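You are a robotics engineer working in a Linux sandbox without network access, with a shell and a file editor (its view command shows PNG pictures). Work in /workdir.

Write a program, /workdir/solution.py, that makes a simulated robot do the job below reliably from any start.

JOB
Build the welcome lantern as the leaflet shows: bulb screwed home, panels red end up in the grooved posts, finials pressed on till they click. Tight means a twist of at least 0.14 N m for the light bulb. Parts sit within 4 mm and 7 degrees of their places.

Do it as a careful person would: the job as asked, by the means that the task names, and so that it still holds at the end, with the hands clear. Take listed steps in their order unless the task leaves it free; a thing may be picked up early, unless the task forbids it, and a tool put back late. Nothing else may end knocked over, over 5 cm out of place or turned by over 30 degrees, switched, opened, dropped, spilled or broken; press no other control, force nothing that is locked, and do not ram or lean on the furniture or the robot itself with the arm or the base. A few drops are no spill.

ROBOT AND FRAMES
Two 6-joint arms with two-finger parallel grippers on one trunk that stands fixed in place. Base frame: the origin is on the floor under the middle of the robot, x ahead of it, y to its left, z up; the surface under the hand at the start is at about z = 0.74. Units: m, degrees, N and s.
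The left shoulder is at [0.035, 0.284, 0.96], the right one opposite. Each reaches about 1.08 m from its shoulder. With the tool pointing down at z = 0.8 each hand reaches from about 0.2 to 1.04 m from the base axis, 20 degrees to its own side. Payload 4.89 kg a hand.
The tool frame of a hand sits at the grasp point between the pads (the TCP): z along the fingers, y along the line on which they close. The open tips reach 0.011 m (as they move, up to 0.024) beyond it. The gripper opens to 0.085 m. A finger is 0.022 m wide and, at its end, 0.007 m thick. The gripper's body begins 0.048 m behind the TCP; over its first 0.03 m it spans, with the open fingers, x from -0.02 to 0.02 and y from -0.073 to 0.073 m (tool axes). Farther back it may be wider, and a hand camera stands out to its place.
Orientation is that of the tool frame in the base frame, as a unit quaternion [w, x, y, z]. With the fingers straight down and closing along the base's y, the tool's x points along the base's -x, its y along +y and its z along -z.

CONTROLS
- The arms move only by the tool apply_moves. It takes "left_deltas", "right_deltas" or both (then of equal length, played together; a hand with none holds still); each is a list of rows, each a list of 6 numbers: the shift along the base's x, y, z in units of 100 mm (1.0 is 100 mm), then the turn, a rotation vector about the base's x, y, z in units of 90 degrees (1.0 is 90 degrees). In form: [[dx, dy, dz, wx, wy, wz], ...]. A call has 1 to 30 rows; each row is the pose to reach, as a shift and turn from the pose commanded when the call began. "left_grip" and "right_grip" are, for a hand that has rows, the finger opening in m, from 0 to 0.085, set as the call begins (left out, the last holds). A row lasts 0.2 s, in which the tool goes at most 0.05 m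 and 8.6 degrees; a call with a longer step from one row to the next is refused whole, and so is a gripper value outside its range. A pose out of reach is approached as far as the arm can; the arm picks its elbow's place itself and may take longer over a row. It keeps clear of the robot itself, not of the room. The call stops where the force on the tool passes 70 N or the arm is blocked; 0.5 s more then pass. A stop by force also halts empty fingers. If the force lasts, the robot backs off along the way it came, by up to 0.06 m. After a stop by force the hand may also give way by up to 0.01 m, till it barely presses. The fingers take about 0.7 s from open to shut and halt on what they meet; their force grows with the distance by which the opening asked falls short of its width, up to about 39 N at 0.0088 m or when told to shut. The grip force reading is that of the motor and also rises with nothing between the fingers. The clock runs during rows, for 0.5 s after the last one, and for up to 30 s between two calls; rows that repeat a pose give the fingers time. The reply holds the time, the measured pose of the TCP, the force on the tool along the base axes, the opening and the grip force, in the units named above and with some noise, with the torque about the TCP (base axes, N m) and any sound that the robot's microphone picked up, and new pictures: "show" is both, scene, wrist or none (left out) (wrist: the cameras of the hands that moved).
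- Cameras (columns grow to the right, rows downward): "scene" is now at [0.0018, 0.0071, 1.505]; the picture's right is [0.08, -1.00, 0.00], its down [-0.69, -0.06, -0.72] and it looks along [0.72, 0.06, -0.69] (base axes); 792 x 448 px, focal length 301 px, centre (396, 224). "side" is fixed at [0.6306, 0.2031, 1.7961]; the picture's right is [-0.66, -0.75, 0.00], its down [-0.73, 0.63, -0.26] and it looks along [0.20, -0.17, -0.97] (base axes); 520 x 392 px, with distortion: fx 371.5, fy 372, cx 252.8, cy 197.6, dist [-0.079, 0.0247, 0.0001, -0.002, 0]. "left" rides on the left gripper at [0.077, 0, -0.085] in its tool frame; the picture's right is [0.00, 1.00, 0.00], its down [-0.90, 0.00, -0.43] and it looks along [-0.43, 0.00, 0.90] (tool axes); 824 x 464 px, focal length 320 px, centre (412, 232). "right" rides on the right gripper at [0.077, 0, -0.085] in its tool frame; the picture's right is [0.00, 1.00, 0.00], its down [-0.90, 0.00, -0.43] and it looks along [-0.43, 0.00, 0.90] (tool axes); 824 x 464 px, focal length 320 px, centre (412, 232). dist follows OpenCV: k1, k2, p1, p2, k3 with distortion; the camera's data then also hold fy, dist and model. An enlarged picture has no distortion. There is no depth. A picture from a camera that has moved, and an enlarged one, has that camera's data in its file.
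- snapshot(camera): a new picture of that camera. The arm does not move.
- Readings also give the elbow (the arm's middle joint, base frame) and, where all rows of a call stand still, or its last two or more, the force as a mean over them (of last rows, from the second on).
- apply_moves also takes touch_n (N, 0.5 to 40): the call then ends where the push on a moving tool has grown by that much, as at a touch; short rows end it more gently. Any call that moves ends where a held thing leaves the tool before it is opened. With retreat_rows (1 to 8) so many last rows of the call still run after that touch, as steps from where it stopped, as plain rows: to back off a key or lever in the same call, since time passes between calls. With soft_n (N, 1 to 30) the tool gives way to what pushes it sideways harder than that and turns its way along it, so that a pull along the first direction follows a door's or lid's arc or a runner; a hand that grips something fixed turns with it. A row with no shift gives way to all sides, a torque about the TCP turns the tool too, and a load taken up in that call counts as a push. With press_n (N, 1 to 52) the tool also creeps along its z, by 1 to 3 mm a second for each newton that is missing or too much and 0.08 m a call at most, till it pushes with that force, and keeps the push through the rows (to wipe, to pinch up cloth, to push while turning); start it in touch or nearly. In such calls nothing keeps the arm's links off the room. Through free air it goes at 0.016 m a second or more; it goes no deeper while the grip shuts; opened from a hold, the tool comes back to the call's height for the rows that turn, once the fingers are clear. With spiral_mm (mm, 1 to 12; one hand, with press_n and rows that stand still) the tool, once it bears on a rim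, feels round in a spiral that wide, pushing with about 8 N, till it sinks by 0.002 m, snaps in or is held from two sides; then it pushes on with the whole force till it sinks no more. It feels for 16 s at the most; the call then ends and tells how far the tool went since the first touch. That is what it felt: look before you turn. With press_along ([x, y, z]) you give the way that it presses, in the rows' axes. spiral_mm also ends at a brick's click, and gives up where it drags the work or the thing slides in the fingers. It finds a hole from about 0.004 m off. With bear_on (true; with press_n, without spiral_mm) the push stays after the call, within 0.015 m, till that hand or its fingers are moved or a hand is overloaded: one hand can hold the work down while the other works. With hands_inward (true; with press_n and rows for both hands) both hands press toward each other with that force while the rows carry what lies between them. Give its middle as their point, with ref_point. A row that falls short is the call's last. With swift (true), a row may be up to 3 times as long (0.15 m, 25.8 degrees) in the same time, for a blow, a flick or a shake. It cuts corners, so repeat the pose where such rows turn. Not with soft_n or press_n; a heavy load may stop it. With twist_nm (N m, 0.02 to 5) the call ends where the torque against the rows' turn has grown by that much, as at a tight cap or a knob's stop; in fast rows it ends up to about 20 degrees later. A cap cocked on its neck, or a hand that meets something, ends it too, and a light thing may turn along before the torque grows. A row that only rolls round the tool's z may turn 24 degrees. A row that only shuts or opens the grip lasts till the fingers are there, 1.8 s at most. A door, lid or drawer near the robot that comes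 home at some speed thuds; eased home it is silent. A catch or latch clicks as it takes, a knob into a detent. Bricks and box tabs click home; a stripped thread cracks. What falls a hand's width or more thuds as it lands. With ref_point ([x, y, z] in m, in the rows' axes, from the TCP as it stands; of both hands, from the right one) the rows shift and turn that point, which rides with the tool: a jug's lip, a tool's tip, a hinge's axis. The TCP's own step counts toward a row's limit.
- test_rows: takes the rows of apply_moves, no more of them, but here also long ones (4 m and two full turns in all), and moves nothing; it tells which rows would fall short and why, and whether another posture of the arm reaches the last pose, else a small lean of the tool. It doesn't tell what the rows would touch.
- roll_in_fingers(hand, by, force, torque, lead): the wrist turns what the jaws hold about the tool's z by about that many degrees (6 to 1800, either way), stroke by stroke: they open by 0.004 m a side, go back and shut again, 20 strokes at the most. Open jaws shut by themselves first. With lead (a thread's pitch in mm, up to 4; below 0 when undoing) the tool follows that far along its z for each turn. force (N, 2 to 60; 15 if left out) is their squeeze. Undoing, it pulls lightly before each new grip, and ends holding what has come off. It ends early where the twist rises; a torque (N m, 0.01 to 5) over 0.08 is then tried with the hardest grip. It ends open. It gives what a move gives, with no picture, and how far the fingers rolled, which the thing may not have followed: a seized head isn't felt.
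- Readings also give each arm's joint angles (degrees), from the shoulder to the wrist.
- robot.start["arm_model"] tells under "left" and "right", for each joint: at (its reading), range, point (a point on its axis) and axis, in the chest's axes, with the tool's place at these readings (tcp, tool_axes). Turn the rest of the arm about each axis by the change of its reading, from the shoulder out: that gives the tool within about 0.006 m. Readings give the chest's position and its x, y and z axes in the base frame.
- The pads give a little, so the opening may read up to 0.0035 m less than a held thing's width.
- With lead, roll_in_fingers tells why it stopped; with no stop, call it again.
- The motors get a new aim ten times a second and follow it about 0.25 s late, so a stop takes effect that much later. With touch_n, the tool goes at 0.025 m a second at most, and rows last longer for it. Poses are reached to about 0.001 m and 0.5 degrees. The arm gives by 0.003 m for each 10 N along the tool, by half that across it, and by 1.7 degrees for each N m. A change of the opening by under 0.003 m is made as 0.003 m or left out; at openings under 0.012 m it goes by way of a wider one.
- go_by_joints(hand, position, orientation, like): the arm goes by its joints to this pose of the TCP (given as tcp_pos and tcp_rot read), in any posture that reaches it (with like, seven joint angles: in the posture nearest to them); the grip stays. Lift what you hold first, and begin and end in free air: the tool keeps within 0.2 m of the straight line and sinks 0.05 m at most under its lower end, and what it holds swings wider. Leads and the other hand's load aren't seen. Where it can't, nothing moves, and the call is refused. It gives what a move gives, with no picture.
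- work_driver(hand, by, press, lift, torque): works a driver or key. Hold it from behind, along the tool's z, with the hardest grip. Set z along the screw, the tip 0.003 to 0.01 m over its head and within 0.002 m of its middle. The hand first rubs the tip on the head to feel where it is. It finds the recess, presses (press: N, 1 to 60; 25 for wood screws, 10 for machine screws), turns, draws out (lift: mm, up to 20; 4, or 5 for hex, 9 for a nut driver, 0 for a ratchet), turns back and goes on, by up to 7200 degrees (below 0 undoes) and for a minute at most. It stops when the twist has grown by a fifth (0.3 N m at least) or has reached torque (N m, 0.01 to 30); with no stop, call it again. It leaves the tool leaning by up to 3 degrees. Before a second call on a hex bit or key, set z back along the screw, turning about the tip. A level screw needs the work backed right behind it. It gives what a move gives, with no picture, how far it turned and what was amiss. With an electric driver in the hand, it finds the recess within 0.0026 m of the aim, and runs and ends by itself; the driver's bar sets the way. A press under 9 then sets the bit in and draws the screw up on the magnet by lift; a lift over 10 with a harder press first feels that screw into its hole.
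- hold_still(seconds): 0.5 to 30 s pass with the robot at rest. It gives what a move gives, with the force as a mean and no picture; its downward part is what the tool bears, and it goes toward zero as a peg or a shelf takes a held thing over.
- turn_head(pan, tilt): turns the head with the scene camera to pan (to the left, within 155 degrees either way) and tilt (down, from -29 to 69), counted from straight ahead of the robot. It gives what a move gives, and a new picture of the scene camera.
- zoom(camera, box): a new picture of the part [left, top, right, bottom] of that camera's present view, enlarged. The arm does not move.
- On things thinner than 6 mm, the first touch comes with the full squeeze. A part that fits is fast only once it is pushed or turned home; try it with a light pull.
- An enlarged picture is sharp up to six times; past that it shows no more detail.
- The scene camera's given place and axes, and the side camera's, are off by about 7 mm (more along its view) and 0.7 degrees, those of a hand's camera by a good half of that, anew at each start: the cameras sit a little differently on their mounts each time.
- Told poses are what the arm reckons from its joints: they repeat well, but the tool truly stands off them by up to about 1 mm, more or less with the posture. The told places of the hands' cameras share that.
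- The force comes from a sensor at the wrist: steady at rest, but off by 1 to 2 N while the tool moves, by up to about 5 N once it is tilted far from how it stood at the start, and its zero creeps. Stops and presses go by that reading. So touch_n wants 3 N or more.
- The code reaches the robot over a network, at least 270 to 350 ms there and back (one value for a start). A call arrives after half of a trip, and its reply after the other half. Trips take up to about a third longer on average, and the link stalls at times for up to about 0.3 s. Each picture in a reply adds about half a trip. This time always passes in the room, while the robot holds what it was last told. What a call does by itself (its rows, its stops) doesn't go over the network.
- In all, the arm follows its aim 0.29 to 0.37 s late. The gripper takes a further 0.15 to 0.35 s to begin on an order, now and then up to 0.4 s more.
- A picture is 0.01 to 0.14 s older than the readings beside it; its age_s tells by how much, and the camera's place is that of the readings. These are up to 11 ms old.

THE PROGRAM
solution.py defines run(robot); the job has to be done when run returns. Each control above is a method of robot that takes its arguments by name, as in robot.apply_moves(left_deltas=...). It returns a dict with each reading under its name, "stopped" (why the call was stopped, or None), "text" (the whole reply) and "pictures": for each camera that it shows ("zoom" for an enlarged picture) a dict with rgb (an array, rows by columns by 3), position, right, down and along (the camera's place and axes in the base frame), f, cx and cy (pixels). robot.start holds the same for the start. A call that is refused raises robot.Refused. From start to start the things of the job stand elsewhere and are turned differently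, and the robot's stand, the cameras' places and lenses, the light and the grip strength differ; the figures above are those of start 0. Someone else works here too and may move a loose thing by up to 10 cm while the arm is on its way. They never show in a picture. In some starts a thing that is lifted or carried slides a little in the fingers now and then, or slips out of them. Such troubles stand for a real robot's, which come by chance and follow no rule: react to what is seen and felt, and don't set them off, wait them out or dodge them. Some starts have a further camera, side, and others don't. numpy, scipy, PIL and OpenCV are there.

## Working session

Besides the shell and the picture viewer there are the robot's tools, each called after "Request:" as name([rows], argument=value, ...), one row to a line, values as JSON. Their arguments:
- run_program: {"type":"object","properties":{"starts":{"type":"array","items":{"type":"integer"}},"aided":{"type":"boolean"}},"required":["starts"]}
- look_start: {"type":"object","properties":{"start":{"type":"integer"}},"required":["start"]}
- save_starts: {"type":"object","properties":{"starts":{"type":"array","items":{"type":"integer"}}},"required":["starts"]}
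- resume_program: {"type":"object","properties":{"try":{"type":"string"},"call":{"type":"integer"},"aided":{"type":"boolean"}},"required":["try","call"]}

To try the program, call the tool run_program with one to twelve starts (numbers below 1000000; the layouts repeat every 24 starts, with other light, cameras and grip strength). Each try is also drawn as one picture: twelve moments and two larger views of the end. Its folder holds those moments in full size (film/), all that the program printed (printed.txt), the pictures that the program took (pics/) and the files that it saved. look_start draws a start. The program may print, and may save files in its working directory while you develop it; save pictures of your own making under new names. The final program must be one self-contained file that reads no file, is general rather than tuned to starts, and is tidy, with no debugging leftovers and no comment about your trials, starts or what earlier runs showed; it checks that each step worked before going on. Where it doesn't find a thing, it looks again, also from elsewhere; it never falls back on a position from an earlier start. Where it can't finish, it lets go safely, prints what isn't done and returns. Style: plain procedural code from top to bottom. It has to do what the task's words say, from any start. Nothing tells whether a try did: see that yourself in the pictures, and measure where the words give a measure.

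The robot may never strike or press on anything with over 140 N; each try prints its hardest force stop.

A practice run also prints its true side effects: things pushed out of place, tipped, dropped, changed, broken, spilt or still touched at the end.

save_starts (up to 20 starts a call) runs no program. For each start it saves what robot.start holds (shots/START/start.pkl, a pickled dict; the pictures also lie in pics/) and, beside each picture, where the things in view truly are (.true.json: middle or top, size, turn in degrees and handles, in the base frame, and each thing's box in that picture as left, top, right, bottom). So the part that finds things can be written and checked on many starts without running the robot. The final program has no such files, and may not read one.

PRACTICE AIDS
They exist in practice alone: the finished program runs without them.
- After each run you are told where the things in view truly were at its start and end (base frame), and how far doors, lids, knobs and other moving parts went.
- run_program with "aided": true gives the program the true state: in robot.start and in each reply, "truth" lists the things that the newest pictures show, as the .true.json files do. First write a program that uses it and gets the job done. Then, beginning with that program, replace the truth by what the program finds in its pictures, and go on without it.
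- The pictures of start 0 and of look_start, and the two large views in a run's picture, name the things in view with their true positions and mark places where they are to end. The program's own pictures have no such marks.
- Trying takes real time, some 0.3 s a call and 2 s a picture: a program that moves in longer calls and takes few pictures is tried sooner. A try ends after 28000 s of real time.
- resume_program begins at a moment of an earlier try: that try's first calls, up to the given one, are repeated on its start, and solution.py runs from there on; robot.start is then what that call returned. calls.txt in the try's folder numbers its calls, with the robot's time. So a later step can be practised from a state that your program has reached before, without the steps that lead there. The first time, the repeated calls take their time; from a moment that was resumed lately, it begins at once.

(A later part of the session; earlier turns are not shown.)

Request:
run_program(starts=[144,145,146,147,148,149,150,151,152,153,154,155])

```text
start 144: the program ran to its end; ended at 1714 s after 683 calls; force stops 0; side effects: none; picture: runs/033_start144/film.png
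truly, at the start (base frame, m): lantern base middle [0.751, -0.001, 0.768], turned -118.0 degrees; brass ring middle [0.634, -0.237, 0.747], turned -141.0 degrees; grooved post middle [0.871, 0.448, 0.828], turned -89.0 degrees; silk panel middle [0.863, -0.199, 0.809], turned -2.0 degrees; grooved post middle [0.872, 0.398, 0.828], turned 1.0 degrees; silk panel middle [0.861, -0.249, 0.809], turned -2.0 degrees; grooved post middle [0.873, 0.348, 0.828], turned -89.0 degrees; silk panel middle [0.859, -0.298, 0.809], turned -2.0 degrees; grooved post middle [0.874, 0.298, 0.828], turned 91.0 degrees; silk panel middle [0.857, -0.343, 0.809], turned -2.0 degrees; top frame middle [0.695, 0.281, 0.758], turned -96.0 degrees; light bulb middle [0.933, 0.158, 0.756], turned 88.0 degrees; brass finial middle [0.726, 0.149, 0.749], turned -85.0 degrees; brass finial middle [1.037, 0.008, 0.749], turned 134.0 degrees; brass finial middle [0.651, -0.135, 0.749], turned -126.0 degrees; brass finial middle [0.64, -0.329, 0.749], turned -75.0 degrees
truly, at the end (base frame, m): lantern base middle [0.71, 0.001, 0.768], turned -119.0 degrees; brass ring middle [0.71, 0.001, 0.777], turned -120.0 degrees; grooved post middle [0.636, -0.021, 0.836], turned -29.0 degrees; silk panel middle [0.661, 0.027, 0.834], turned 62.0 degrees; grooved post middle [0.688, 0.076, 0.836], turned -119.0 degrees; silk panel middle [0.758, -0.025, 0.834], turned 61.0 degrees; grooved post middle [0.784, 0.023, 0.836], turned 151.0 degrees; silk panel middle [0.684, -0.047, 0.834], turned -29.0 degrees; grooved post middle [0.732, -0.073, 0.836], turned 62.0 degrees; silk panel middle [0.736, 0.05, 0.834], turned -29.0 degrees; top frame middle [0.71, 0.002, 0.904], turned -119.0 degrees;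 light bulb middle [0.71, 0.001, 0.815], turned 9.0 degrees; brass finial middle [0.688, 0.076, 0.921], turned 118.0 degrees; brass finial middle [0.636, -0.02, 0.921], turned 43.0 degrees; brass finial middle [0.732, -0.073, 0.921], turned -103.0 degrees; brass finial middle [0.784, 0.023, 0.921], turned -150.0 degrees
base: the base is not where it was seen
The lantern is built.

start 145: the program ran to its end; ended at 1654 s after 644 calls; force stops 0; side effects: none; picture: runs/033_start145/film.png
truly, at the start (base frame, m): lantern base middle [0.868, 0.058, 0.768], turned -9.0 degrees; brass ring middle [0.676, 0.11, 0.747], turned 85.0 degrees; grooved post middle [0.952, 0.393, 0.828], turned -114.0 degrees; silk panel middle [0.894, -0.173, 0.809], turned 9.0 degrees; grooved post middle [0.932, 0.347, 0.828], turned -24.0 degrees; silk panel middle [0.902, -0.223, 0.809], turned 9.0 degrees; grooved post middle [0.912, 0.301, 0.828], turned -114.0 degrees; silk panel middle [0.909, -0.272, 0.809], turned 9.0 degrees; grooved post middle [0.891, 0.255, 0.828], turned 66.0 degrees; silk panel middle [0.916, -0.316, 0.809], turned 9.0 degrees; top frame middle [0.713, 0.255, 0.758], turned -84.0 degrees; light bulb middle [0.718, -0.021, 0.756], turned -147.0 degrees; brass finial middle [0.758, -0.218, 0.749], turned -74.0 degrees; brass finial middle [0.611, -0.099, 0.749], turned 18.0 degrees; brass finial middle [0.616, -0.236, 0.752], turned -110.0 degrees; brass finial middle [0.778, -0.279, 0.749], turned 76.0 degrees
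truly, at the end (base frame, m): lantern base middle [0.71, 0.0, 0.768], turned -11.0 degrees; brass ring middle [0.711, -0.001, 0.777], turned 126.0 degrees; grooved post middle [0.645, -0.043, 0.836], turned -11.0 degrees; silk panel middle [0.699, -0.054, 0.834], turned -12.0 degrees; grooved post middle [0.667, 0.065, 0.836], turned -101.0 degrees; silk panel middle [0.656, 0.011, 0.834], turned 79.0 degrees; grooved post middle [0.775, 0.043, 0.836], turned 168.0 degrees; silk panel middle [0.763, -0.011, 0.834], turned 78.0 degrees; grooved post middle [0.753, -0.065, 0.836], turned 79.0 degrees; silk panel middle [0.72, 0.054, 0.834], turned -11.0 degrees; top frame middle [0.71, 0.0, 0.904], turned -102.0 degrees; light bulb middle [0.71, 0.0, 0.815], turned -164.0 degrees; brass finial middle [0.775, 0.043, 0.921], turned 141.0 degrees; brass finial middle [0.753, -0.065, 0.921], turned -63.0 degrees; brass finial middle [0.667, 0.065, 0.921], turned -74.0 degrees; brass finial middle [0.645, -0.043, 0.921], turned -146.0 degrees
finial 1: the finial is not where it was seen
The lantern is built.

start 146: the program ran to its end; ended at 1521 s after 599 calls; force stops 0; side effects: none; picture: runs/033_start146/film.png
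truly, at the start (base frame, m): lantern base middle [0.849, 0.062, 0.768], turned -171.0 degrees; brass ring middle [0.825, 0.29, 0.747], turned 91.0 degrees; grooved post middle [0.926, 0.452, 0.828], turned -93.0 degrees; silk panel middle [0.853, -0.148, 0.809], turned 1.0 degrees; grooved post middle [0.923, 0.402, 0.828], turned -3.0 degrees; silk panel middle [0.855, -0.198, 0.809], turned 1.0 degrees; grooved post middle [0.921, 0.352, 0.828], turned -93.0 degrees; silk panel middle [0.856, -0.248, 0.809], turned 1.0 degrees; grooved post middle [0.918, 0.302, 0.828], turned 87.0 degrees; silk panel middle [0.857, -0.293, 0.809], turned 1.0 degrees; top frame middle [0.703, 0.362, 0.758], turned -87.0 degrees; light bulb middle [0.755, 0.238, 0.756], turned 44.0 degrees; brass finial middle [0.789, -0.076, 0.749], turned 0.0 degrees; brass finial middle [0.97, -0.059, 0.749], turned 3.0 degrees; brass finial middle [0.667, -0.207, 0.752], turned -73.0 degrees; brass finial middle [0.752, -0.222, 0.749], turned 58.0 degrees
truly, at the end (base frame, m): lantern base middle [0.71, -0.001, 0.768], turned -174.0 degrees; brass ring middle [0.71, 0.0, 0.777], turned 87.0 degrees; grooved post middle [0.65, 0.048, 0.836], turned -83.0 degrees; silk panel middle [0.716, -0.054, 0.834], turned 6.0 degrees; grooved post middle [0.662, -0.061, 0.836], turned 6.0 degrees; silk panel middle [0.704, 0.054, 0.834], turned 7.0 degrees; grooved post middle [0.759, 0.06, 0.836], turned -173.0 degrees; silk panel middle [0.766, 0.006, 0.834], turned 97.0 degrees; grooved post middle [0.771, -0.049, 0.836], turned 96.0 degrees; silk panel middle [0.656, -0.006, 0.834], turned 96.0 degrees; top frame middle [0.71, 0.0, 0.904], turned -84.0 degrees; light bulb middle [0.71,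 -0.001, 0.815], turned 152.0 degrees; brass finial middle [0.662, -0.061, 0.921], turned -19.0 degrees; brass finial middle [0.65, 0.048, 0.921], turned 171.0 degrees; brass finial middle [0.759, 0.06, 0.921], turned -56.0 degrees; brass finial middle [0.771, -0.049, 0.921], turned -157.0 degrees
The lantern is built.

start 147: the program ran to its end; ended at 1574 s after 622 calls; force stops 0; side effects: none; picture: runs/033_start147/film.png
truly, at the start (base frame, m): lantern base middle [0.839, 0.02, 0.768], turned 170.0 degrees; brass ring middle [0.706, -0.078, 0.747], turned -104.0 degrees; grooved post middle [0.878, 0.361, 0.828], turned -87.0 degrees; silk panel middle [0.931, -0.25, 0.809], turned 8.0 degrees; grooved post middle [0.881, 0.311, 0.828], turned 3.0 degrees; silk panel middle [0.937, -0.299, 0.809], turned 8.0 degrees; grooved post middle [0.884, 0.261, 0.828], turned -87.0 degrees; silk panel middle [0.944, -0.349, 0.809], turned 8.0 degrees; grooved post middle [0.886, 0.211, 0.828], turned 93.0 degrees; silk panel middle [0.95, -0.393, 0.809], turned 8.0 degrees; top frame middle [0.723, 0.235, 0.758], turned -104.0 degrees; light bulb middle [0.966, 0.157, 0.756], turned -159.0 degrees; brass finial middle [0.868, -0.123, 0.749], turned 61.0 degrees; brass finial middle [0.998, -0.129, 0.749], turned 3.0 degrees; brass finial middle [0.696, -0.212, 0.752], turned -90.0 degrees; brass finial middle [0.67, -0.395, 0.749], turned -37.0 degrees
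truly, at the end (base frame, m): lantern base middle [0.71, 0.001, 0.768], turned 169.0 degrees; brass ring middle [0.71, 0.001, 0.777], turned -72.0 degrees; grooved post middle [0.646, -0.043, 0.836], turned -12.0 degrees; silk panel middle [0.701, -0.053, 0.834], turned -10.0 degrees; grooved post middle [0.754, -0.063, 0.836], turned 79.0 degrees; silk panel middle [0.764, -0.01, 0.834], turned 79.0 degrees; grooved post middle [0.774, 0.044, 0.836], turned 170.0 degrees; silk panel middle [0.72, 0.054, 0.834], turned -11.0 degrees; grooved post middle [0.666, 0.065, 0.836], turned -101.0 degrees; silk panel middle [0.656, 0.011, 0.834], turned 79.0 degrees; top frame middle [0.711, 0.001, 0.904], turned -101.0 degrees; light bulb middle [0.71, 0.001, 0.815], turned -171.0 degrees; brass finial middle [0.646, -0.043, 0.921], turned -155.0 degrees; brass finial middle [0.666, 0.065, 0.921], turned -54.0 degrees; brass finial middle [0.754, -0.063, 0.921], turned -78.0 degrees; brass finial middle [0.774, 0.044, 0.921], turned -161.0 degrees
The lantern is built.

start 148: the program ran to its end; ended at 1713 s after 694 calls; force stops 0; side effects: none; picture: runs/033_start148/film.png
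truly, at the start (base frame, m): lantern base middle [0.814, -0.089, 0.768], turned -73.0 degrees; brass ring middle [0.677, -0.294, 0.747], turned 33.0 degrees; grooved post middle [0.862, 0.286, 0.828], turned -90.0 degrees; silk panel middle [0.943, -0.307, 0.809], turned -22.0 degrees; grooved post middle [0.862, 0.236, 0.828], turned 0.0 degrees; silk panel middle [0.924, -0.354, 0.809], turned -22.0 degrees; grooved post middle [0.862, 0.186, 0.828], turned -90.0 degrees; silk panel middle [0.905, -0.4, 0.809], turned -22.0 degrees; grooved post middle [0.862, 0.136, 0.828], turned 90.0 degrees; silk panel middle [0.888, -0.441, 0.809], turned -22.0 degrees; top frame middle [0.672, 0.142, 0.758], turned -95.0 degrees; light bulb middle [0.981, 0.132, 0.756], turned -16.0 degrees; brass finial middle [0.745, -0.231, 0.749], turned -61.0 degrees; brass finial middle [0.666, -0.068, 0.749], turned -42.0 degrees; brass finial middle [0.69, -0.236, 0.752], turned -91.0 degrees; brass finial middle [0.632, -0.448, 0.749], turned 174.0 degrees
truly, at the end (base frame, m): lantern base middle [0.71, -0.06, 0.768], turned -80.0 degrees; brass ring middle [0.71, -0.06, 0.777], turned 31.0 degrees; grooved post middle [0.646, -0.015, 0.836], turned -80.0 degrees; silk panel middle [0.764, -0.049, 0.834], turned 101.0 degrees; grooved post middle [0.754, 0.004, 0.836], turned -170.0 degrees; silk panel middle [0.72, -0.114, 0.834], turned 11.0 degrees; grooved post middle [0.774, -0.103, 0.836], turned 100.0 degrees; silk panel middle [0.701, -0.006, 0.834], turned 10.0 degrees; grooved post middle [0.666, -0.124, 0.836], turned 9.0 degrees; silk panel middle [0.656, -0.069, 0.834], turned 100.0 degrees; top frame middle [0.71, -0.059, 0.904], turned -79.0 degrees;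 light bulb middle [0.71, -0.06, 0.815], turned 137.0 degrees; brass finial middle [0.666, -0.124, 0.921], turned 12.0 degrees; brass finial middle [0.646, -0.015, 0.921], turned -6.0 degrees; brass finial middle [0.754, 0.004, 0.921], turned -65.0 degrees; brass finial middle [0.774, -0.103, 0.921], turned -48.0 degrees
finial 2: the finial cannot be brought to its place
finial 2: the finial cannot be brought to its place
The lantern is built.

start 149: the program ran to its end; ended at 1377 s after 434 calls; force stops 0; side effects: none; picture: runs/033_start149/film.png
truly, at the start (base frame, m): lantern base middle [0.717, 0.118, 0.768], turned -84.0 degrees; brass ring middle [0.607, 0.375, 0.747], turned 5.0 degrees; grooved post middle [0.904, 0.436, 0.828], turned -84.0 degrees; silk panel middle [0.889, -0.069, 0.809], turned -12.0 degrees; grooved post middle [0.909, 0.386, 0.828], turned 6.0 degrees; silk panel middle [0.878, -0.117, 0.809], turned -12.0 degrees; grooved post middle [0.915, 0.336, 0.828], turned -84.0 degrees; silk panel middle [0.868, -0.166, 0.809], turned -12.0 degrees; grooved post middle [0.92, 0.287, 0.828], turned 96.0 degrees; silk panel middle [0.858, -0.21, 0.809], turned -12.0 degrees; top frame middle [0.759, 0.327, 0.758], turned -76.0 degrees; light bulb middle [0.889, 0.059, 0.756], turned -43.0 degrees; brass finial middle [0.904, 0.162, 0.749], turned -101.0 degrees; brass finial middle [0.989, 0.132, 0.749], turned -75.0 degrees; brass finial middle [0.674, -0.041, 0.749], turned 157.0 degrees; brass finial middle [0.783, -0.319, 0.749], turned -10.0 degrees
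truly, at the end (base frame, m): lantern base middle [0.708, 0.0, 0.778], turned -82.0 degrees; brass ring middle [0.729, 0.372, 0.747], turned 5.0 degrees; grooved post middle [0.904, 0.436, 0.828], turned -84.0 degrees; silk panel middle [0.889, -0.069, 0.809], turned -12.0 degrees; grooved post middle [0.909, 0.386, 0.828], turned 6.0 degrees; silk panel middle [0.878, -0.117, 0.809], turned -12.0 degrees; grooved post middle [0.915, 0.336, 0.828], turned -84.0 degrees; silk panel middle [0.868, -0.166, 0.809], turned -12.0 degrees; grooved post middle [0.92, 0.287, 0.828], turned 96.0 degrees; silk panel middle [0.858, -0.21, 0.809], turned -12.0 degrees; top frame middle [0.746, 0.356, 0.758], turned -94.0 degrees; light bulb middle [0.889, 0.059, 0.756], turned -43.0 degrees; brass finial middle [0.904, 0.162, 0.749], turned -101.0 degrees; brass finial middle [0.989, 0.132, 0.749], turned -75.0 degrees; brass finial middle [0.656, -0.05, 0.749], turned -62.0 degrees; brass finial middle [0.783, -0.319, 0.749], turned -10.0 degrees
base: the finial is not where it was seen
base: the base is not where it was seen
ring: the base is not where it was seen
ring: the base is not where it was seen
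ring: the ring slipped out of the fingers
ring: the ring is not where it was seen
ring: the ring is not where it was seen
ring: the ring is not where it was seen
ring: the ring is not where it was seen
ring: the ring is not where it was seen
ring: the ring is not where it was seen
ring: the ring is not where it was seen
ring: the ring is not where it was seen
Not done: frame, ring, panel 1, panel 2, panel 3, panel 4, post 1, post 2, post 3, post 4, finial 1, finial 2, finial 3, finial 4, bulb

start 150: the program ran to its end; ended at 1824 s after 701 calls; force stops 0; side effects: none; picture: runs/033_start150/film.png
truly, at the start (base frame, m): lantern base middle [0.893, -0.014, 0.768], turned 148.0 degrees; brass ring middle [0.734, -0.095, 0.747], turned -12.0 degrees; grooved post middle [0.908, 0.452, 0.828], turned -96.0 degrees; silk panel middle [0.944, -0.213, 0.809], turned -40.0 degrees; grooved post middle [0.903, 0.402, 0.828], turned -6.0 degrees; silk panel middle [0.912, -0.251, 0.809], turned -40.0 degrees; grooved post middle [0.898, 0.353, 0.828], turned -96.0 degrees; silk panel middle [0.88, -0.29, 0.809], turned -40.0 degrees; grooved post middle [0.892, 0.303, 0.828], turned 84.0 degrees; silk panel middle [0.851, -0.324, 0.809], turned -40.0 degrees; top frame middle [0.725, 0.21, 0.758], turned -88.0 degrees; light bulb middle [0.956, 0.275, 0.762], turned 15.0 degrees; brass finial middle [0.702, 0.053, 0.749], turned 68.0 degrees; brass finial middle [0.611, -0.005, 0.749], turned -63.0 degrees; brass finial middle [0.642, -0.249, 0.752], turned -62.0 degrees; brass finial middle [0.712, -0.396, 0.749], turned -155.0 degrees
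truly, at the end (base frame, m): lantern base middle [0.71, 0.0, 0.768], turned 140.0 degrees; brass ring middle [0.71, 0.0, 0.777], turned 1.0 degrees; grooved post middle [0.718, -0.077, 0.836], turned 50.0 degrees; silk panel middle [0.668, 0.036, 0.834], turned 51.0 degrees; grooved post middle [0.788, 0.007, 0.836], turned 139.0 degrees; silk panel middle [0.745, 0.043, 0.834], turned -40.0 degrees; grooved post middle [0.703, 0.078, 0.836], turned -130.0 degrees; silk panel middle [0.752, -0.035, 0.834], turned 51.0 degrees; grooved post middle [0.633, -0.007, 0.836], turned -40.0 degrees; silk panel middle [0.676, -0.042, 0.834], turned -39.0 degrees; top frame middle [0.711, 0.0, 0.904], turned -130.0 degrees; light bulb middle [0.71, 0.0, 0.815], turned 171.0 degrees; brass finial middle [0.633, -0.007, 0.921], turned 4.0 degrees; brass finial middle [0.703, 0.078, 0.921], turned 17.0 degrees; brass finial middle [0.718, -0.077, 0.921], turned -51.0 degrees; brass finial middle [0.788, 0.007, 0.921], turned -159.0 degrees
base: the base is not where it was seen
bulb: the fingers did not close on the bulb
The lantern is built.

start 151: the program ran to its end; ended at 1524 s after 614 calls; force stops 0; side effects: none; picture: runs/033_start151/film.png
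truly, at the start (base frame, m): lantern base middle [0.814, -0.089, 0.768], turned 111.0 degrees; brass ring middle [0.682, -0.231, 0.747], turned 75.0 degrees; grooved post middle [0.959, 0.327, 0.828], turned -94.0 degrees; silk panel middle [0.924, -0.28, 0.809], turned -13.0 degrees; grooved post middle [0.955, 0.277, 0.828], turned -4.0 degrees; silk panel middle [0.913, -0.328, 0.809], turned -13.0 degrees; grooved post middle [0.952, 0.227, 0.828], turned -94.0 degrees; silk panel middle [0.902, -0.377, 0.809], turned -13.0 degrees; grooved post middle [0.948, 0.177, 0.828], turned 86.0 degrees; silk panel middle [0.891, -0.42, 0.809], turned -13.0 degrees; top frame middle [0.691, 0.229, 0.758], turned -63.0 degrees; light bulb middle [0.67, 0.056, 0.756], turned -57.0 degrees; brass finial middle [0.775, -0.221, 0.749], turned 123.0 degrees; brass finial middle [0.955, -0.035, 0.749], turned 165.0 degrees; brass finial middle [0.621, -0.216, 0.752], turned -59.0 degrees; brass finial middle [0.748, -0.357, 0.749], turned 0.0 degrees
truly, at the end (base frame, m): lantern base middle [0.71, 0.0, 0.768], turned 110.0 degrees; brass ring middle [0.711, 0.0, 0.777], turned 132.0 degrees; grooved post middle [0.64, 0.033, 0.836], turned -70.0 degrees; silk panel middle [0.659, -0.02, 0.834], turned 111.0 degrees; grooved post middle [0.742, 0.071, 0.836], turned -159.0 degrees; silk panel middle [0.73, -0.052, 0.834], turned 21.0 degrees; grooved post middle [0.781, -0.032, 0.836], turned 110.0 degrees; silk panel middle [0.691, 0.051, 0.834], turned 21.0 degrees; grooved post middle [0.678, -0.071, 0.836], turned 19.0 degrees; silk panel middle [0.763, 0.019, 0.834], turned 111.0 degrees; top frame middle [0.71, 0.001, 0.904], turned -70.0 degrees; light bulb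 middle [0.71, 0.0, 0.815], turned -163.0 degrees; brass finial middle [0.64, 0.033, 0.921], turned 155.0 degrees; brass finial middle [0.678, -0.071, 0.921], turned -56.0 degrees; brass finial middle [0.781, -0.032, 0.921], turned -43.0 degrees; brass finial middle [0.742, 0.071, 0.921], turned -53.0 degrees
The lantern is built.

start 152: the program ran to its end; ended at 1562 s after 609 calls; force stops 0; side effects: none; picture: runs/033_start152/film.png
truly, at the start (base frame, m): lantern base middle [0.874, 0.068, 0.768], turned -100.0 degrees; brass ring middle [0.845, -0.128, 0.747], turned -66.0 degrees; grooved post middle [0.908, 0.422, 0.828], turned -85.0 degrees; silk panel middle [0.888, -0.232, 0.809], turned 17.0 degrees; grooved post middle [0.912, 0.372, 0.828], turned 5.0 degrees; silk panel middle [0.902, -0.28, 0.809], turned 17.0 degrees; grooved post middle [0.916, 0.323, 0.828], turned -85.0 degrees; silk panel middle [0.917, -0.328, 0.809], turned 17.0 degrees; grooved post middle [0.921, 0.273, 0.828], turned 95.0 degrees; silk panel middle [0.929, -0.371, 0.809], turned 17.0 degrees; top frame middle [0.692, 0.278, 0.758], turned -117.0 degrees; light bulb middle [0.679, 0.105, 0.756], turned 20.0 degrees; brass finial middle [0.766, -0.159, 0.749], turned -25.0 degrees; brass finial middle [0.646, -0.041, 0.749], turned 47.0 degrees; brass finial middle [0.778, -0.253, 0.749], turned -12.0 degrees; brass finial middle [0.788, -0.406, 0.749], turned -74.0 degrees
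truly, at the end (base frame, m): lantern base middle [0.709, -0.001, 0.768], turned -101.0 degrees; brass ring middle [0.709, -0.001, 0.777], turned -56.0 degrees; grooved post middle [0.645, -0.044, 0.836], turned -13.0 degrees; silk panel middle [0.698, -0.054, 0.834], turned -11.0 degrees; grooved post middle [0.753, -0.066, 0.836], turned 79.0 degrees; silk panel middle [0.72, 0.053, 0.834], turned -11.0 degrees; grooved post middle [0.774, 0.042, 0.836], turned 168.0 degrees; silk panel middle [0.656, 0.01, 0.834], turned 79.0 degrees; grooved post middle [0.666, 0.064, 0.836], turned -101.0 degrees; silk panel middle [0.763, -0.012, 0.834], turned 79.0 degrees; top frame middle [0.71, 0.0, 0.904], turned -101.0 degrees; light bulb middle [0.709, -0.001, 0.815], turned -173.0 degrees; brass finial middle [0.753, -0.066, 0.921], turned -161.0 degrees; brass finial middle [0.666, 0.064, 0.921], turned 6.0 degrees; brass finial middle [0.774, 0.042, 0.921], turned -153.0 degrees; brass finial middle [0.645, -0.044, 0.921], turned -162.0 degrees
The lantern is built.

start 153: the program ran to its end; ended at 1709 s after 655 calls; force stops 0; side effects: none; picture: runs/033_start153/film.png
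truly, at the start (base frame, m): lantern base middle [0.844, -0.065, 0.768], turned -102.0 degrees; brass ring middle [0.635, -0.26, 0.747], turned -80.0 degrees; grooved post middle [0.88, 0.35, 0.828], turned -92.0 degrees; silk panel middle [0.863, -0.263, 0.809], turned 0.0 degrees; grooved post middle [0.878, 0.3, 0.828], turned -2.0 degrees; silk panel middle [0.864, -0.313, 0.809], turned 0.0 degrees; grooved post middle [0.876, 0.25, 0.828], turned -92.0 degrees; silk panel middle [0.864, -0.363, 0.809], turned 0.0 degrees; grooved post middle [0.874, 0.2, 0.828], turned 88.0 degrees; silk panel middle [0.864, -0.407, 0.809], turned 0.0 degrees; top frame middle [0.702, 0.204, 0.758], turned -106.0 degrees; light bulb middle [1.003, 0.096, 0.756], turned 78.0 degrees; brass finial middle [0.928, -0.183, 0.749], turned 84.0 degrees; brass finial middle [0.7, -0.13, 0.749], turned -161.0 degrees; brass finial middle [0.705, -0.345, 0.749], turned -165.0 degrees; brass finial middle [0.748, -0.389, 0.749], turned -100.0 degrees
truly, at the end (base frame, m): lantern base middle [0.71, -0.011, 0.768], turned -100.0 degrees; brass ring middle [0.71, -0.011, 0.777], turned -88.0 degrees; grooved post middle [0.647, -0.056, 0.836], turned -10.0 degrees; silk panel middle [0.701, -0.065, 0.834], turned -9.0 degrees; grooved post middle [0.755, -0.074, 0.836], turned 81.0 degrees; silk panel middle [0.656, -0.002, 0.834], turned 81.0 degrees; grooved post middle [0.773, 0.035, 0.836], turned 171.0 degrees; silk panel middle [0.719, 0.043, 0.834], turned -10.0 degrees; grooved post middle [0.664, 0.052, 0.836], turned -100.0 degrees; silk panel middle [0.764, -0.02, 0.834], turned 81.0 degrees; top frame middle [0.71, -0.01, 0.904], turned -99.0 degrees; light bulb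 middle [0.71, -0.011, 0.815], turned -175.0 degrees; brass finial middle [0.773, 0.035, 0.921], turned -156.0 degrees; brass finial middle [0.664, 0.052, 0.921], turned 157.0 degrees; brass finial middle [0.755, -0.074, 0.921], turned -158.0 degrees; brass finial middle [0.647, -0.056, 0.921], turned -159.0 degrees
base: the base is not where it was seen
panel 3: the panel slipped out of the fingers
The lantern is built.

start 154: the program ran to its end; ended at 1612 s after 643 calls; force stops 0; side effects: none; picture: runs/033_start154/film.png
truly, at the start (base frame, m): lantern base middle [0.809, -0.04, 0.768], turned 32.0 degrees; brass ring middle [0.787, -0.195, 0.747], turned -36.0 degrees; grooved post middle [0.89, 0.316, 0.828], turned -83.0 degrees; silk panel middle [0.899, -0.291, 0.809], turned -1.0 degrees; grooved post middle [0.897, 0.266, 0.828], turned 7.0 degrees; silk panel middle [0.898, -0.341, 0.809], turned -1.0 degrees; grooved post middle [0.903, 0.216, 0.828], turned -83.0 degrees; silk panel middle [0.897, -0.391, 0.809], turned -1.0 degrees; grooved post middle [0.909, 0.167, 0.828], turned 97.0 degrees; silk panel middle [0.896, -0.436, 0.809], turned -1.0 degrees; top frame middle [0.695, 0.173, 0.758], turned -98.0 degrees; light bulb middle [0.988, 0.041, 0.756], turned 79.0 degrees; brass finial middle [0.667, -0.014, 0.749], turned 76.0 degrees; brass finial middle [0.704, -0.228, 0.749], turned 139.0 degrees; brass finial middle [0.678, -0.291, 0.749], turned 38.0 degrees; brass finial middle [0.723, -0.508, 0.749], turned -94.0 degrees
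truly, at the end (base frame, m): lantern base middle [0.71, -0.029, 0.768], turned 26.0 degrees; brass ring middle [0.711, -0.029, 0.777], turned -64.0 degrees; grooved post middle [0.636, -0.003, 0.836], turned -64.0 degrees; silk panel middle [0.66, -0.053, 0.834], turned -64.0 degrees; grooved post middle [0.783, -0.054, 0.836], turned 116.0 degrees; silk panel middle [0.685, 0.021, 0.834], turned 26.0 degrees; grooved post middle [0.735, 0.044, 0.836], turned -155.0 degrees; silk panel middle [0.734, -0.078, 0.834], turned 26.0 degrees; grooved post middle [0.684, -0.103, 0.836], turned 26.0 degrees; silk panel middle [0.759, -0.005, 0.834], turned -64.0 degrees; top frame middle [0.711, -0.029, 0.904], turned -154.0 degrees; light bulb middle [0.71, -0.029, 0.815], turned -178.0 degrees; brass finial middle [0.636, -0.003, 0.921], turned -164.0 degrees; brass finial middle [0.783, -0.054, 0.921], turned -169.0 degrees; brass finial middle [0.684, -0.103, 0.921], turned -110.0 degrees; brass finial middle [0.735, 0.044, 0.921], turned -154.0 degrees
ring: the fingers did not close on the ring
The lantern is built.

start 155: the program ran to its end; ended at 1762 s after 695 calls; force stops 0; side effects: none; picture: runs/033_start155/film.png
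truly, at the start (base frame, m): lantern base middle [0.859, 0.147, 0.768], turned -151.0 degrees; brass ring middle [0.896, -0.006, 0.747], turned 103.0 degrees; grooved post middle [0.925, 0.523, 0.828], turned -107.0 degrees; silk panel middle [0.874, -0.099, 0.809], turned -4.0 degrees; grooved post middle [0.91, 0.475, 0.828], turned -17.0 degrees; silk panel middle [0.87, -0.148, 0.809], turned -4.0 degrees; grooved post middle [0.895, 0.427, 0.828], turned -107.0 degrees; silk panel middle [0.867, -0.198, 0.809], turned -4.0 degrees; grooved post middle [0.88, 0.38, 0.828], turned 73.0 degrees; silk panel middle [0.864, -0.243, 0.809], turned -4.0 degrees; top frame middle [0.708, 0.419, 0.758], turned -67.0 degrees; light bulb middle [0.669, 0.203, 0.756], turned -124.0 degrees; brass finial middle [0.606, 0.003, 0.749], turned 151.0 degrees; brass finial middle [0.715, 0.035, 0.749], turned -53.0 degrees; brass finial middle [0.705, -0.14, 0.749], turned 178.0 degrees; brass finial middle [1.006, -0.302, 0.749], turned -112.0 degrees
truly, at the end (base frame, m): lantern base middle [0.71, 0.001, 0.768], turned -152.0 degrees; brass ring middle [0.71, 0.001, 0.777], turned 97.0 degrees; grooved post middle [0.784, -0.021, 0.836], turned 117.0 degrees; silk panel middle [0.662, -0.024, 0.834], turned -62.0 degrees; grooved post middle [0.636, 0.025, 0.836], turned -62.0 degrees; silk panel middle [0.685, 0.05, 0.834], turned 28.0 degrees; grooved post middle [0.733, 0.075, 0.836], turned -152.0 degrees; silk panel middle [0.736, -0.046, 0.834], turned 28.0 degrees; grooved post middle [0.687, -0.072, 0.836], turned 28.0 degrees; silk panel middle [0.758, 0.027, 0.834], turned -62.0 degrees; top frame middle [0.71, 0.002, 0.904], turned -152.0 degrees; light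 bulb middle [0.71, 0.001, 0.815], turned 177.0 degrees; brass finial middle [0.784, -0.021, 0.921], turned 150.0 degrees; brass finial middle [0.687, -0.072, 0.921], turned -1.0 degrees; brass finial middle [0.733, 0.075, 0.921], turned -152.0 degrees; brass finial middle [0.636, 0.025, 0.921], turned -49.0 degrees
finial 2: the finial cannot be brought to its place
The lantern is built.
```

```bash
cd /workdir && ls runs | tail -15 && wc -l dev/p*.py && cat runs/033_start149/log.txt | head -120
```

```text
031_start130
031_start131
032_start128
033_start144
033_start145
033_start146
033_start147
033_start148
033_start149
033_start150
033_start151
033_start152
033_start153
033_start154
033_start155
   459 dev/p1_core.py
   335 dev/p2_vision.py
   278 dev/p3_looking.py
   323 dev/p4_finding.py
   369 dev/p5_handling.py
   204 dev/p6_fallen.py
   213 dev/p7_job.py
  2181 total
===== survey 0.0
  found leaflet (1.058 0.123 0.740) yaw -6 lean 29>-6 merit 0.61 
    cand base (0.718 0.118 0.770) yaw -84 lean 0>0 merit 0.86 share 0.71 0 
  found base (0.718 0.118 0.770) yaw -84 lean 0>0 score 1.57 
    cand frame (0.759 0.325 0.762) yaw 14 lean 0>0 merit 0.81 share 0.74 0 
  found frame (0.759 0.325 0.762) yaw 14 lean 0>0 score 1.55 
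    cand panel rack (0.874 -0.138 0.740) yaw 168 lean 0>0 merit 0.74 share 0.66 0 
  found panel rack (0.874 -0.138 0.740) yaw 168 lean 0>0 score 1.40 
  seat panel (0.890 -0.065 0.873) yaw 168 lean 0>0 
  seat panel (0.858 -0.211 0.873) yaw 168 lean 0>0 
  seat panel (0.869 -0.162 0.873) yaw 168 lean 0>0 
  seat panel (0.879 -0.113 0.873) yaw 168 lean 0>0 
    cand post rack (0.914 0.336 0.740) yaw 6 lean 0>0 merit 0.71 share 0.77 0 
  found post rack (0.914 0.336 0.740) yaw 6 lean 0>0 score 1.48 
  seat post (0.903 0.436 0.892) yaw 6 lean 0>0 
  seat post (0.909 0.386 0.892) yaw 6 lean 0>0 
  seat post (0.919 0.287 0.892) yaw 6 lean 0>0 
  seat post (0.914 0.336 0.892) yaw 6 lean 0>0 
  cal view left 0.95
  cal view left 0.92
  cal view left 0.93
  cal view left 0.93
  cal view left 0.9
  cal view left 0.91
calibrated left 6 [-0.0005, 0.0022, -0.0063, 0.0045, 0.039, 0.05, -0.0002, 0.0004, -0.106] {'base': np.float64(0.9114082082325783)}
  cal view right 0.95
  cal view right 0.82
  cal view right 0.93
  cal view right 0.92
  cal view right 0.89
  cal view right 0.89
calibrated right 6 [0.002, -0.0009, -0.0021, -0.0676, -0.1198, 0.4653, 0.0, 0.0006, -0.1756] {'base': np.float64(0.8135042629075583)}
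  found leaflet (1.059 0.121 0.740) yaw -7 lean 29>-7 merit 0.60 
    cand base (0.718 0.119 0.770) yaw 96 lean 0>0 merit 0.86 share 0.84 0 
  found base (0.718 0.119 0.770) yaw 96 lean 0>0 score 1.71 
    cand frame (0.759 0.328 0.762) yaw 14 lean 0>0 merit 0.81 share 0.84 0 
  found frame (0.759 0.328 0.762) yaw 14 lean 0>0 score 1.64 
    cand panel rack (0.874 -0.139 0.740) yaw -12 lean 0>0 merit 0.74 share 0.79 0 
  found panel rack (0.874 -0.139 0.740) yaw -12 lean 0>0 score 1.54 
  seat panel (0.890 -0.066 0.873) yaw -12 lean 0>0 
  seat panel (0.869 -0.164 0.873) yaw -12 lean 0>0 
  seat panel (0.879 -0.115 0.873) yaw -12 lean 0>0 
  seat panel (0.858 -0.212 0.873) yaw -12 lean 0>0 
    cand post rack (0.916 0.337 0.740) yaw -173 lean 0>0 merit 0.71 share 0.81 0 
  found post rack (0.916 0.337 0.740) yaw -173 lean 0>0 score 1.52 
  seat post (0.905 0.437 0.892) yaw -173 lean 0>0 
  seat post (0.922 0.288 0.892) yaw -173 lean 0>0 
  seat post (0.910 0.387 0.892) yaw -173 lean 0>0 
  seat post (0.916 0.337 0.892) yaw -173 lean 0>0 
  found ring (0.610 0.372 0.740) yaw -132 lean 0>0 merit 0.48 
  found finial 1 (0.993 0.119 0.748) yaw 96 lean 84>96 merit 0.84 
  found finial 2 (0.906 0.172 0.748) yaw -98 lean 84>-98 merit 0.83 
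  found finial 3 (0.773 -0.317 0.748) yaw -7 lean 84>-7 merit 0.81 
  found finial 4 (0.664 -0.036 0.748) yaw -16 lean 84>-16 merit 0.80 
  found bulb (0.883 0.058 0.760) yaw -172 lean 72>-172 merit 0.62 
===== base 132.1
  7 t 152 examine finial 4 right (0.663 -0.035 0.748) yaw -23 lean 84>-23 share 0.82 
  8 t 157 examine finial 4 right (0.663 -0.035 0.748) yaw -23 lean 84>-23 share 0.79 
  9 t 164 examine finial 4 right (0.663 -0.035 0.748) yaw -23 lean 84>-23 share 0.01 
TROUBLE base the finial is not where it was seen
STATE 52 176.7
===== search 176.7
  still there? base (0.718 0.119 0.770) yaw -84 lean 0>0 0.85
  still there? frame (0.759 0.328 0.762) yaw 14 lean 0>0 0.81
  still there? panel rack (0.874 -0.139 0.740) yaw -12 lean 0>0 0.89
  still there? post rack (0.916 0.337 0.740) yaw -174 lean 0>0 0.85
  found ring (0.611 0.373 0.740) yaw 138 lean 0>0 merit 0.59 
  found finial 1 (0.617 -0.024 0.740) yaw -127 lean 0>0 merit 0.83 
  found finial 2 (0.795 -0.322 0.748) yaw 157 lean 84>157 merit 0.83 
  found finial 3 (0.993 0.142 0.748) yaw -97 lean 84>-97 merit 0.82 
    cand finial 4 (0.907 0.171 0.748) yaw -105 lean 84>-105 merit 0.82 share 0.89 0 
    cand finial 4 (0.909 0.166 0.742) yaw -39 lean 44>-130 merit 0.82 share 0.82 0 
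    cand finial 4 (0.907 0.162 0.739) yaw -144 lean 11>168 merit 0.79 share 0.70 0 
    cand finial 4 (0.917 0.230 0.782) yaw -136 lean 137>48 merit 0.43 share 0.57 0 
    cand finial 4 (0.799 -0.068 0.918) yaw 138 lean 47>-125 merit 0.40 share 0.52 0 
    cand finial 4 (0.932 0.239 0.757) yaw -174 lean 84>-170 merit 0.39 share 0.87 0 
  found finial 4 (0.907 0.171 0.748) yaw -105 lean 84>-105 score 1.71 
  found bulb (0.882 0.058 0.760) yaw -171 lean 72>-171 merit 0.63 
===== base 219.9
 16 t 235 examine finial 1 right (0.615 -0.016 0.748) yaw -86 lean 84>-86 share 0.76 
 17 t 241 examine finial 1 right (0.616 -0.017 0.752) yaw 104 lean 104>-87 share 0.93 
   shove finial 1 right (0.582 -0.029 0.768) yaw 0 lean 15>180 [0.072 0.    0.   ] went [0.072 0.    0.001] None [-0.4  0.9 -0.6]
 18 t 275 examine base left (0.718 0.118 0.770) yaw -84 lean 0>0 share 0.93 
 19 t 280 examine base left (0.718 0.119 0.770) yaw -84 lean 0>0 share 0.87 
 20 t 285 examine base left (0.718 0.118 0.770) yaw -84 lean 0>0 share 0.95 
   grip base left (0.718 0.118 0.799) yaw -15 lean 0>165 [0.0008 0.    ]
   closed on base 0.0248 32.2 [0. 0. 0.] off [-0.0004  0.0001  0.0008]
   set down base (0.710 0.000 0.770) yaw -84 lean 0>0 left 0.0131
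 21 t 312 base again left (0.705 0.002 0.770) yaw -84 lean 0>0 share 0.41 
TROUBLE base the base is not where it was seen
STATE 102 320.1
===== search 320.1
  still there? frame (0.759 0.328 0.762) yaw 14 lean 0>0 0.83
  still there? panel rack (0.874 -0.139 0.740) yaw -12 lean 0>0 0.89
  still there? post rack (0.916 0.337 0.740) yaw -174 lean 0>0 0.84
    cand base (0.708 0.000 0.770) yaw 97 lean 0>0 merit 0.84 share 0.49 0 
  found base (0.708 0.000 0.770) yaw 97 lean 0>0 score 1.33 
  found ring (0.613 0.375 0.740) yaw -58 lean 0>0 merit 0.53 
    cand finial 1 (0.907 0.171 0.748) yaw -105 lean 84>-105 merit 0.84 share 0.86 0 
    cand finial 1 (0.795 -0.322 0.748) yaw 164 lean 84>164 merit 0.83 share 0.87 0 
    cand finial 1 (0.990 0.141 0.748) yaw -83 lean 84>-83 merit 0.82 share 0.82 0 
    cand finial 1 (0.785 -0.318 0.737) yaw -43 lean 5>-13 merit 0.82 share 0.72 0 
    cand finial 1 (0.907 0.166 0.745) yaw -55 lean 38>-128 merit 0.82 share 0.72 0 
    cand finial 1 (0.994 0.136 0.744) yaw 34 lean 40>-126 merit 0.81 share 0.76 0 
  found finial 1 (0.795 -0.322 0.748) yaw 164 lean 84>164 score 1.70 
  found finial 2 (0.908 0.173 0.748) yaw -99 lean 84>-99 merit 0.84 
  found finial 3 (0.994 0.140 0.748) yaw -99 lean 84>-99 merit 0.82 
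  found bulb (0.881 0.059 0.760) yaw -164 lean 72>-164 merit 0.62 
===== ring 363.0
 28 t 377 examine ring left (0.607 0.375 0.740) yaw -57 lean 0>0 share 0.73 
 29 t 383 examine ring left (0.607 0.376 0.741) yaw -56 lean 0>118 share 0.93 
 30 t 387 examine ring left (0.607 0.375 0.741) yaw -56 lean 0>118 share 0.94 
   grip ring left (0.607 0.375 0.764) yaw -15 lean 0>165 [0.0009 0.    ]
   closed on ring 0.0445 32.8 [-0.3 -0.5  0.2] off [ 0.0001  0.0002 -0.0004]
 34 t 413 held ring right (0.707 0.000 0.808) yaw -68 lean 1>-143 share 0.84 
    in-hand [ 0.  -0.2 -0.6] [-0.4 -0.1  0.1] base [-1.   1.6] cam [ 0.1 -0.4  0. ] share 0.37
TROUBLE ring the base is not where it was seen
   set down ring (0.607 0.375 0.741) yaw -56 lean 0>118 left -0.0001
STATE 144 440.3
===== search 440.3
```

```bash
cd /workdir && cat dev/p7_job.py
```

```text
# ---------------------------------------------------------------- the steps of the job

ORDER = ("ring", "bulb", "post", "panel", "frame", "finial")
BUILDING_SPOT = np.array([0.71, 0.0])


def tool_over(point, name, width, beyond, tilts=(0,)):
    """The hand and the pose, as upright as may be, that put a point so far beyond the TCP at this place on a part."""
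    best = (np.inf, None, None)
    poses = np.array([at(point, pointing(yaw, tilt)) for yaw in range(-90, 91, 15) for tilt in tilts]) @ shift(z=-beyond)
    for hand in SIDE:
        costs = awkwardness(hand, poses, width, [name]) + strain(hand, shift(z=0.04) @ poses) + lean(poses @ DOWN) / 3
        if costs.min() < best[0]:
            best = (costs.min(), hand, poses[costs.argmin()])
    if best[1] is None:
        raise Trouble(f"the {kind_of(name)} is out of reach")
    park(OTHER[best[1]])
    return best[1:]


def find_base_again(hand):
    """Measures the base after it was handled, which may have turned it."""
    B = things["base"]
    view = look_from_elsewhere(hand, "base", B, [])
    B, share = best_fit("base", [turn_about(B, a) for a in sorted(range(-32, 33, 4), key=abs)], [view], UPRIGHT,
                        (0.01, 0.01, 0, 0, 0, 5), (X, Y), 0.012)
    note('base again', hand, view, [('base', B)], share) #D
    if share < 0.55:
        del things["base"]
        raise Trouble("the base is not where it was seen")
    place_base(B)


def bring_base_near():
    """Sets the base where both hands reach all round the lantern."""
    small = {name: things.pop(name) for name in small_loose_parts()}
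    spots = free_spots("base", BUILDING_SPOT, 0.12)
    things.update(small)
    if not spots or farthest(spots[0]) > farthest(things["base"][:3, 3]) - 0.02:
        return
    for name, T in small.items():
        if np.linalg.norm((middle(name, T) - spots[0])[:2]) < 0.135:
            lay_aside(name, spots[0] + lattice(*[np.linspace(-0.11, 0.11, 5)] * 2, [0]))
    goals = [(at(spots[0] + 0.03 * Z, things["base"]), 0)]
    hand = take("base", lambda: goals, 0.015)
    if hand is not None:
        set_down(hand, goals)
        find_base_again(hand)


def farthest(point):
    return max(np.linalg.norm((point - shoulder(hand))[:2]) for hand in SIDE)


def bulb_height(hand):
    """How far the middle of the globe is above the base."""
    T = things["bulb"]
    view = look_from_elsewhere(hand, "bulb", T, [], SLANTED)
    seat = mounted.pop("bulb")
    place_base(things["base"])
    B, _ = fit_base(dict(view, around={}), 0.003)
    T, share = best_fit("bulb", [B @ shift(z=0.062)], [dict(view, around={"base": B})], UPRIGHT,
                        (0.0003, 0.0003, 0.005, 0, 0, 0), (Z, 0 * Z), 0.008)
    note('bulb height', hand, view, [('bulb', T)], share); log('   bulb height', T[2, 3] - B[2, 3]) #D
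    mounted["bulb"] = seat
    place_base(things["base"])
    return T[2, 3] - B[2, 3]


def tighten_bulb():
    """Screws the bulb in till it is tight, and looks whether it has gone down all the way."""
    hand, G = tool_over(things["bulb"][:3, 3], "bulb", 0.06, 0.004)
    travel(hand, shift(z=0.045) @ G, 0.06)
    straight(hand, shift(z=0.02) @ G)
    settle(hand, shift(z=0.02) @ G)
    stopped = straight(hand, G, 0.004, touch_n=6)
    for _ in range(5):
        stopped = stopped or call("roll_in_fingers", hand=hand, by=600, force=15, torque=0.22, lead=2.8)["stopped"]
    sunk = G[2, 3] - tool(hand)[2, 3]
    log('   screwed', stopped, sunk) #D
    straight(hand, shift(z=0.05) @ tool(hand), grip=0.06)
    find_base_again(hand)
    height = bulb_height(hand)
    mounted["bulb"] = (0, shift(z=height))
    place_base(things["base"])
    if "hold nothing" in (stopped or ""):
        del mounted["bulb"], things["bulb"]
        place_base(things["base"])
    if "torque asked for" not in (stopped or "") or height > 0.0635:
        raise Trouble("the bulb is not screwed home")


def press_finial(name):
    """Presses a finial with the shut fingertips, harder and harder, till it clicks."""
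    hand, G = tool_over(things[name][:3, 3] + 0.025 * Z, name, 0, fingertip(0), (0, 7, 14, 21))
    travel(hand, shift(z=0.03) @ G, 0)
    set_grip(hand, 0)
    now["clicked"] = False
    high = lower(hand, G)
    for push in (12, 20, 28, 36, 44, 52, 52):
        if now["clicked"] or not -0.003 < high < 0.007:
            break
        play(hand, [tool(hand)] * 4, press_n=push, press_along=[0, 0, -1])
    log('   pressed', name, 'first touch', round(high, 4), 'push', push, 'now', round(tool(hand)[2, 3] - G[2, 3], 4), now['clicked']) #D
    home = now["clicked"] or -0.003 < high < 0.007 and tool(hand)[2, 3] - G[2, 3] < 0.0008
    straight(hand, shift(z=0.03) @ G, 0.006)
    if not home:
        del mounted[name], things[name]
        place_base(things["base"])
        raise Trouble("a finial did not click")


def get_to_know_the_table():
    views = look_round(tries["survey"] > 1)
    things.clear()
    locate(views, NAMES[:5])
    for hand in SIDE:
        calibrate(hand)
    B = things["base"]
    things.clear()
    locate(views, NAMES)
    place_base(B if apart(B, things["base"])[0] < 0.01 else things["base"])


def look_again():
    """Finds what is lost, and what may have been pushed."""
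    views = look_round(True)
    for name in [name for name in LARGE_THINGS if name in things and name not in mounted]:
        things[name], share = best_fit(name, [things[name]], views, UPRIGHT, (0.003, 0.003, 0, 0, 0, 3), (X, Y), 0.006)
        log('  still there?', name, fmt(things[name]), round(share, 2)) #D
        if share < 0.62:
            del things[name]
    lost = [name for name in NAMES if name not in things and kind_of(name) in PLACES and name not in mounted]
    for name in small_loose_parts():
        del things[name]
    if "base" not in things:
        for name in mounted:
            things.pop(name, None)
        locate(views, ["base"])
        done.discard("base")
    place_base(min((things["base"] @ Q for Q in QUARTERS), key=lambda B: apart(B, now["base was"])[1]))
    locate(views, NAMES, lost)


def next_step(last):
    """The next thing to do, as (title, function, arguments); None when all is done."""
    if "survey" not in done:
        return "survey", get_to_know_the_table, ()
    search = "search", look_again, ()
    if "base" not in things or last == "trouble" or last != "search" and any(name not in things for name in NAMES):
        return search
    if "base" not in done and not mounted and farthest(things["base"][:3, 3]) > 0.79 and tries["base"] < 8:
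        return "base", bring_base_near, ()
    for kind in ORDER:
        now["turn"] = kind
        names = [name for name in NAMES if kind_of(name) == kind]
        for name in names:
            if name in mounted and f"{name} fast" not in done and kind in ("bulb", "finial"):
                return (f"{name} fast", tighten_bulb, ()) if kind == "bulb" else (f"{name} fast", press_finial, (name,))
        loose = [name for name in names if name in things and name not in mounted]
        if loose:
            name = min(loose, key=lambda name: (not seat_of(name), tries[name] // 4))
            return name, mount, (name,)
        if any(name not in things for name in names):
            return search
    return None


def come_clear():
    """After a trouble: puts back what a hand holds, and draws both hands away."""
    for hand in SIDE:
        if hand not in held and opening(hand) < 0.08 and tool(hand)[2, 3] < TABLE + 0.35:
            straight(hand, shift(z=0.01) @ tool(hand) @ STANDOFF, 0.008, touch_n=10)
    for hand in list(held):
        try:
            park(OTHER[hand])
            put_back(hand)
        except Trouble:
            if hand in held:
                straight(hand, shift(z=-0.2) @ tool(hand), 0.005, touch_n=5)
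                name = held[hand][0]
                let_go(hand)
                del things[name]
    for hand in SIDE:
        try:
            park(hand)
        except Trouble:
            straight(hand, tool(hand) @ STANDOFF, 0.008, touch_n=10)


def run(robot):
    now.update(robot.start, robot=robot, table=shift(0.45, 0, TABLE))
    if RESUME: load_state(robot, RESUME) #D
    title = None
    while (step := next_step(title)) and tries[step[0]] < (30 if step[0] == "search" else 12):
        title, action, arguments = step
        tries[title] += 1
        log('=====', title, now['t']) #D
        try:
            action(*arguments)
            done.add(title)
        except Trouble as trouble:
            print(f"{title}: {trouble}")
            log('TROUBLE', title, trouble); call('zoom', camera='scene', box=[236, 90, 556, 290]) #D
            come_clear()
            title = "trouble"
    come_clear()
    call('zoom', camera='scene', box=[296, 140, 496, 280]) #D
    undone = [name for name in NAMES if kind_of(name) in ORDER
              and (name not in mounted or kind_of(name) in ("bulb", "finial") and f"{name} fast" not in done)]
    print("Not done: " + ", ".join(undone) if undone else "The lantern is built.")
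```

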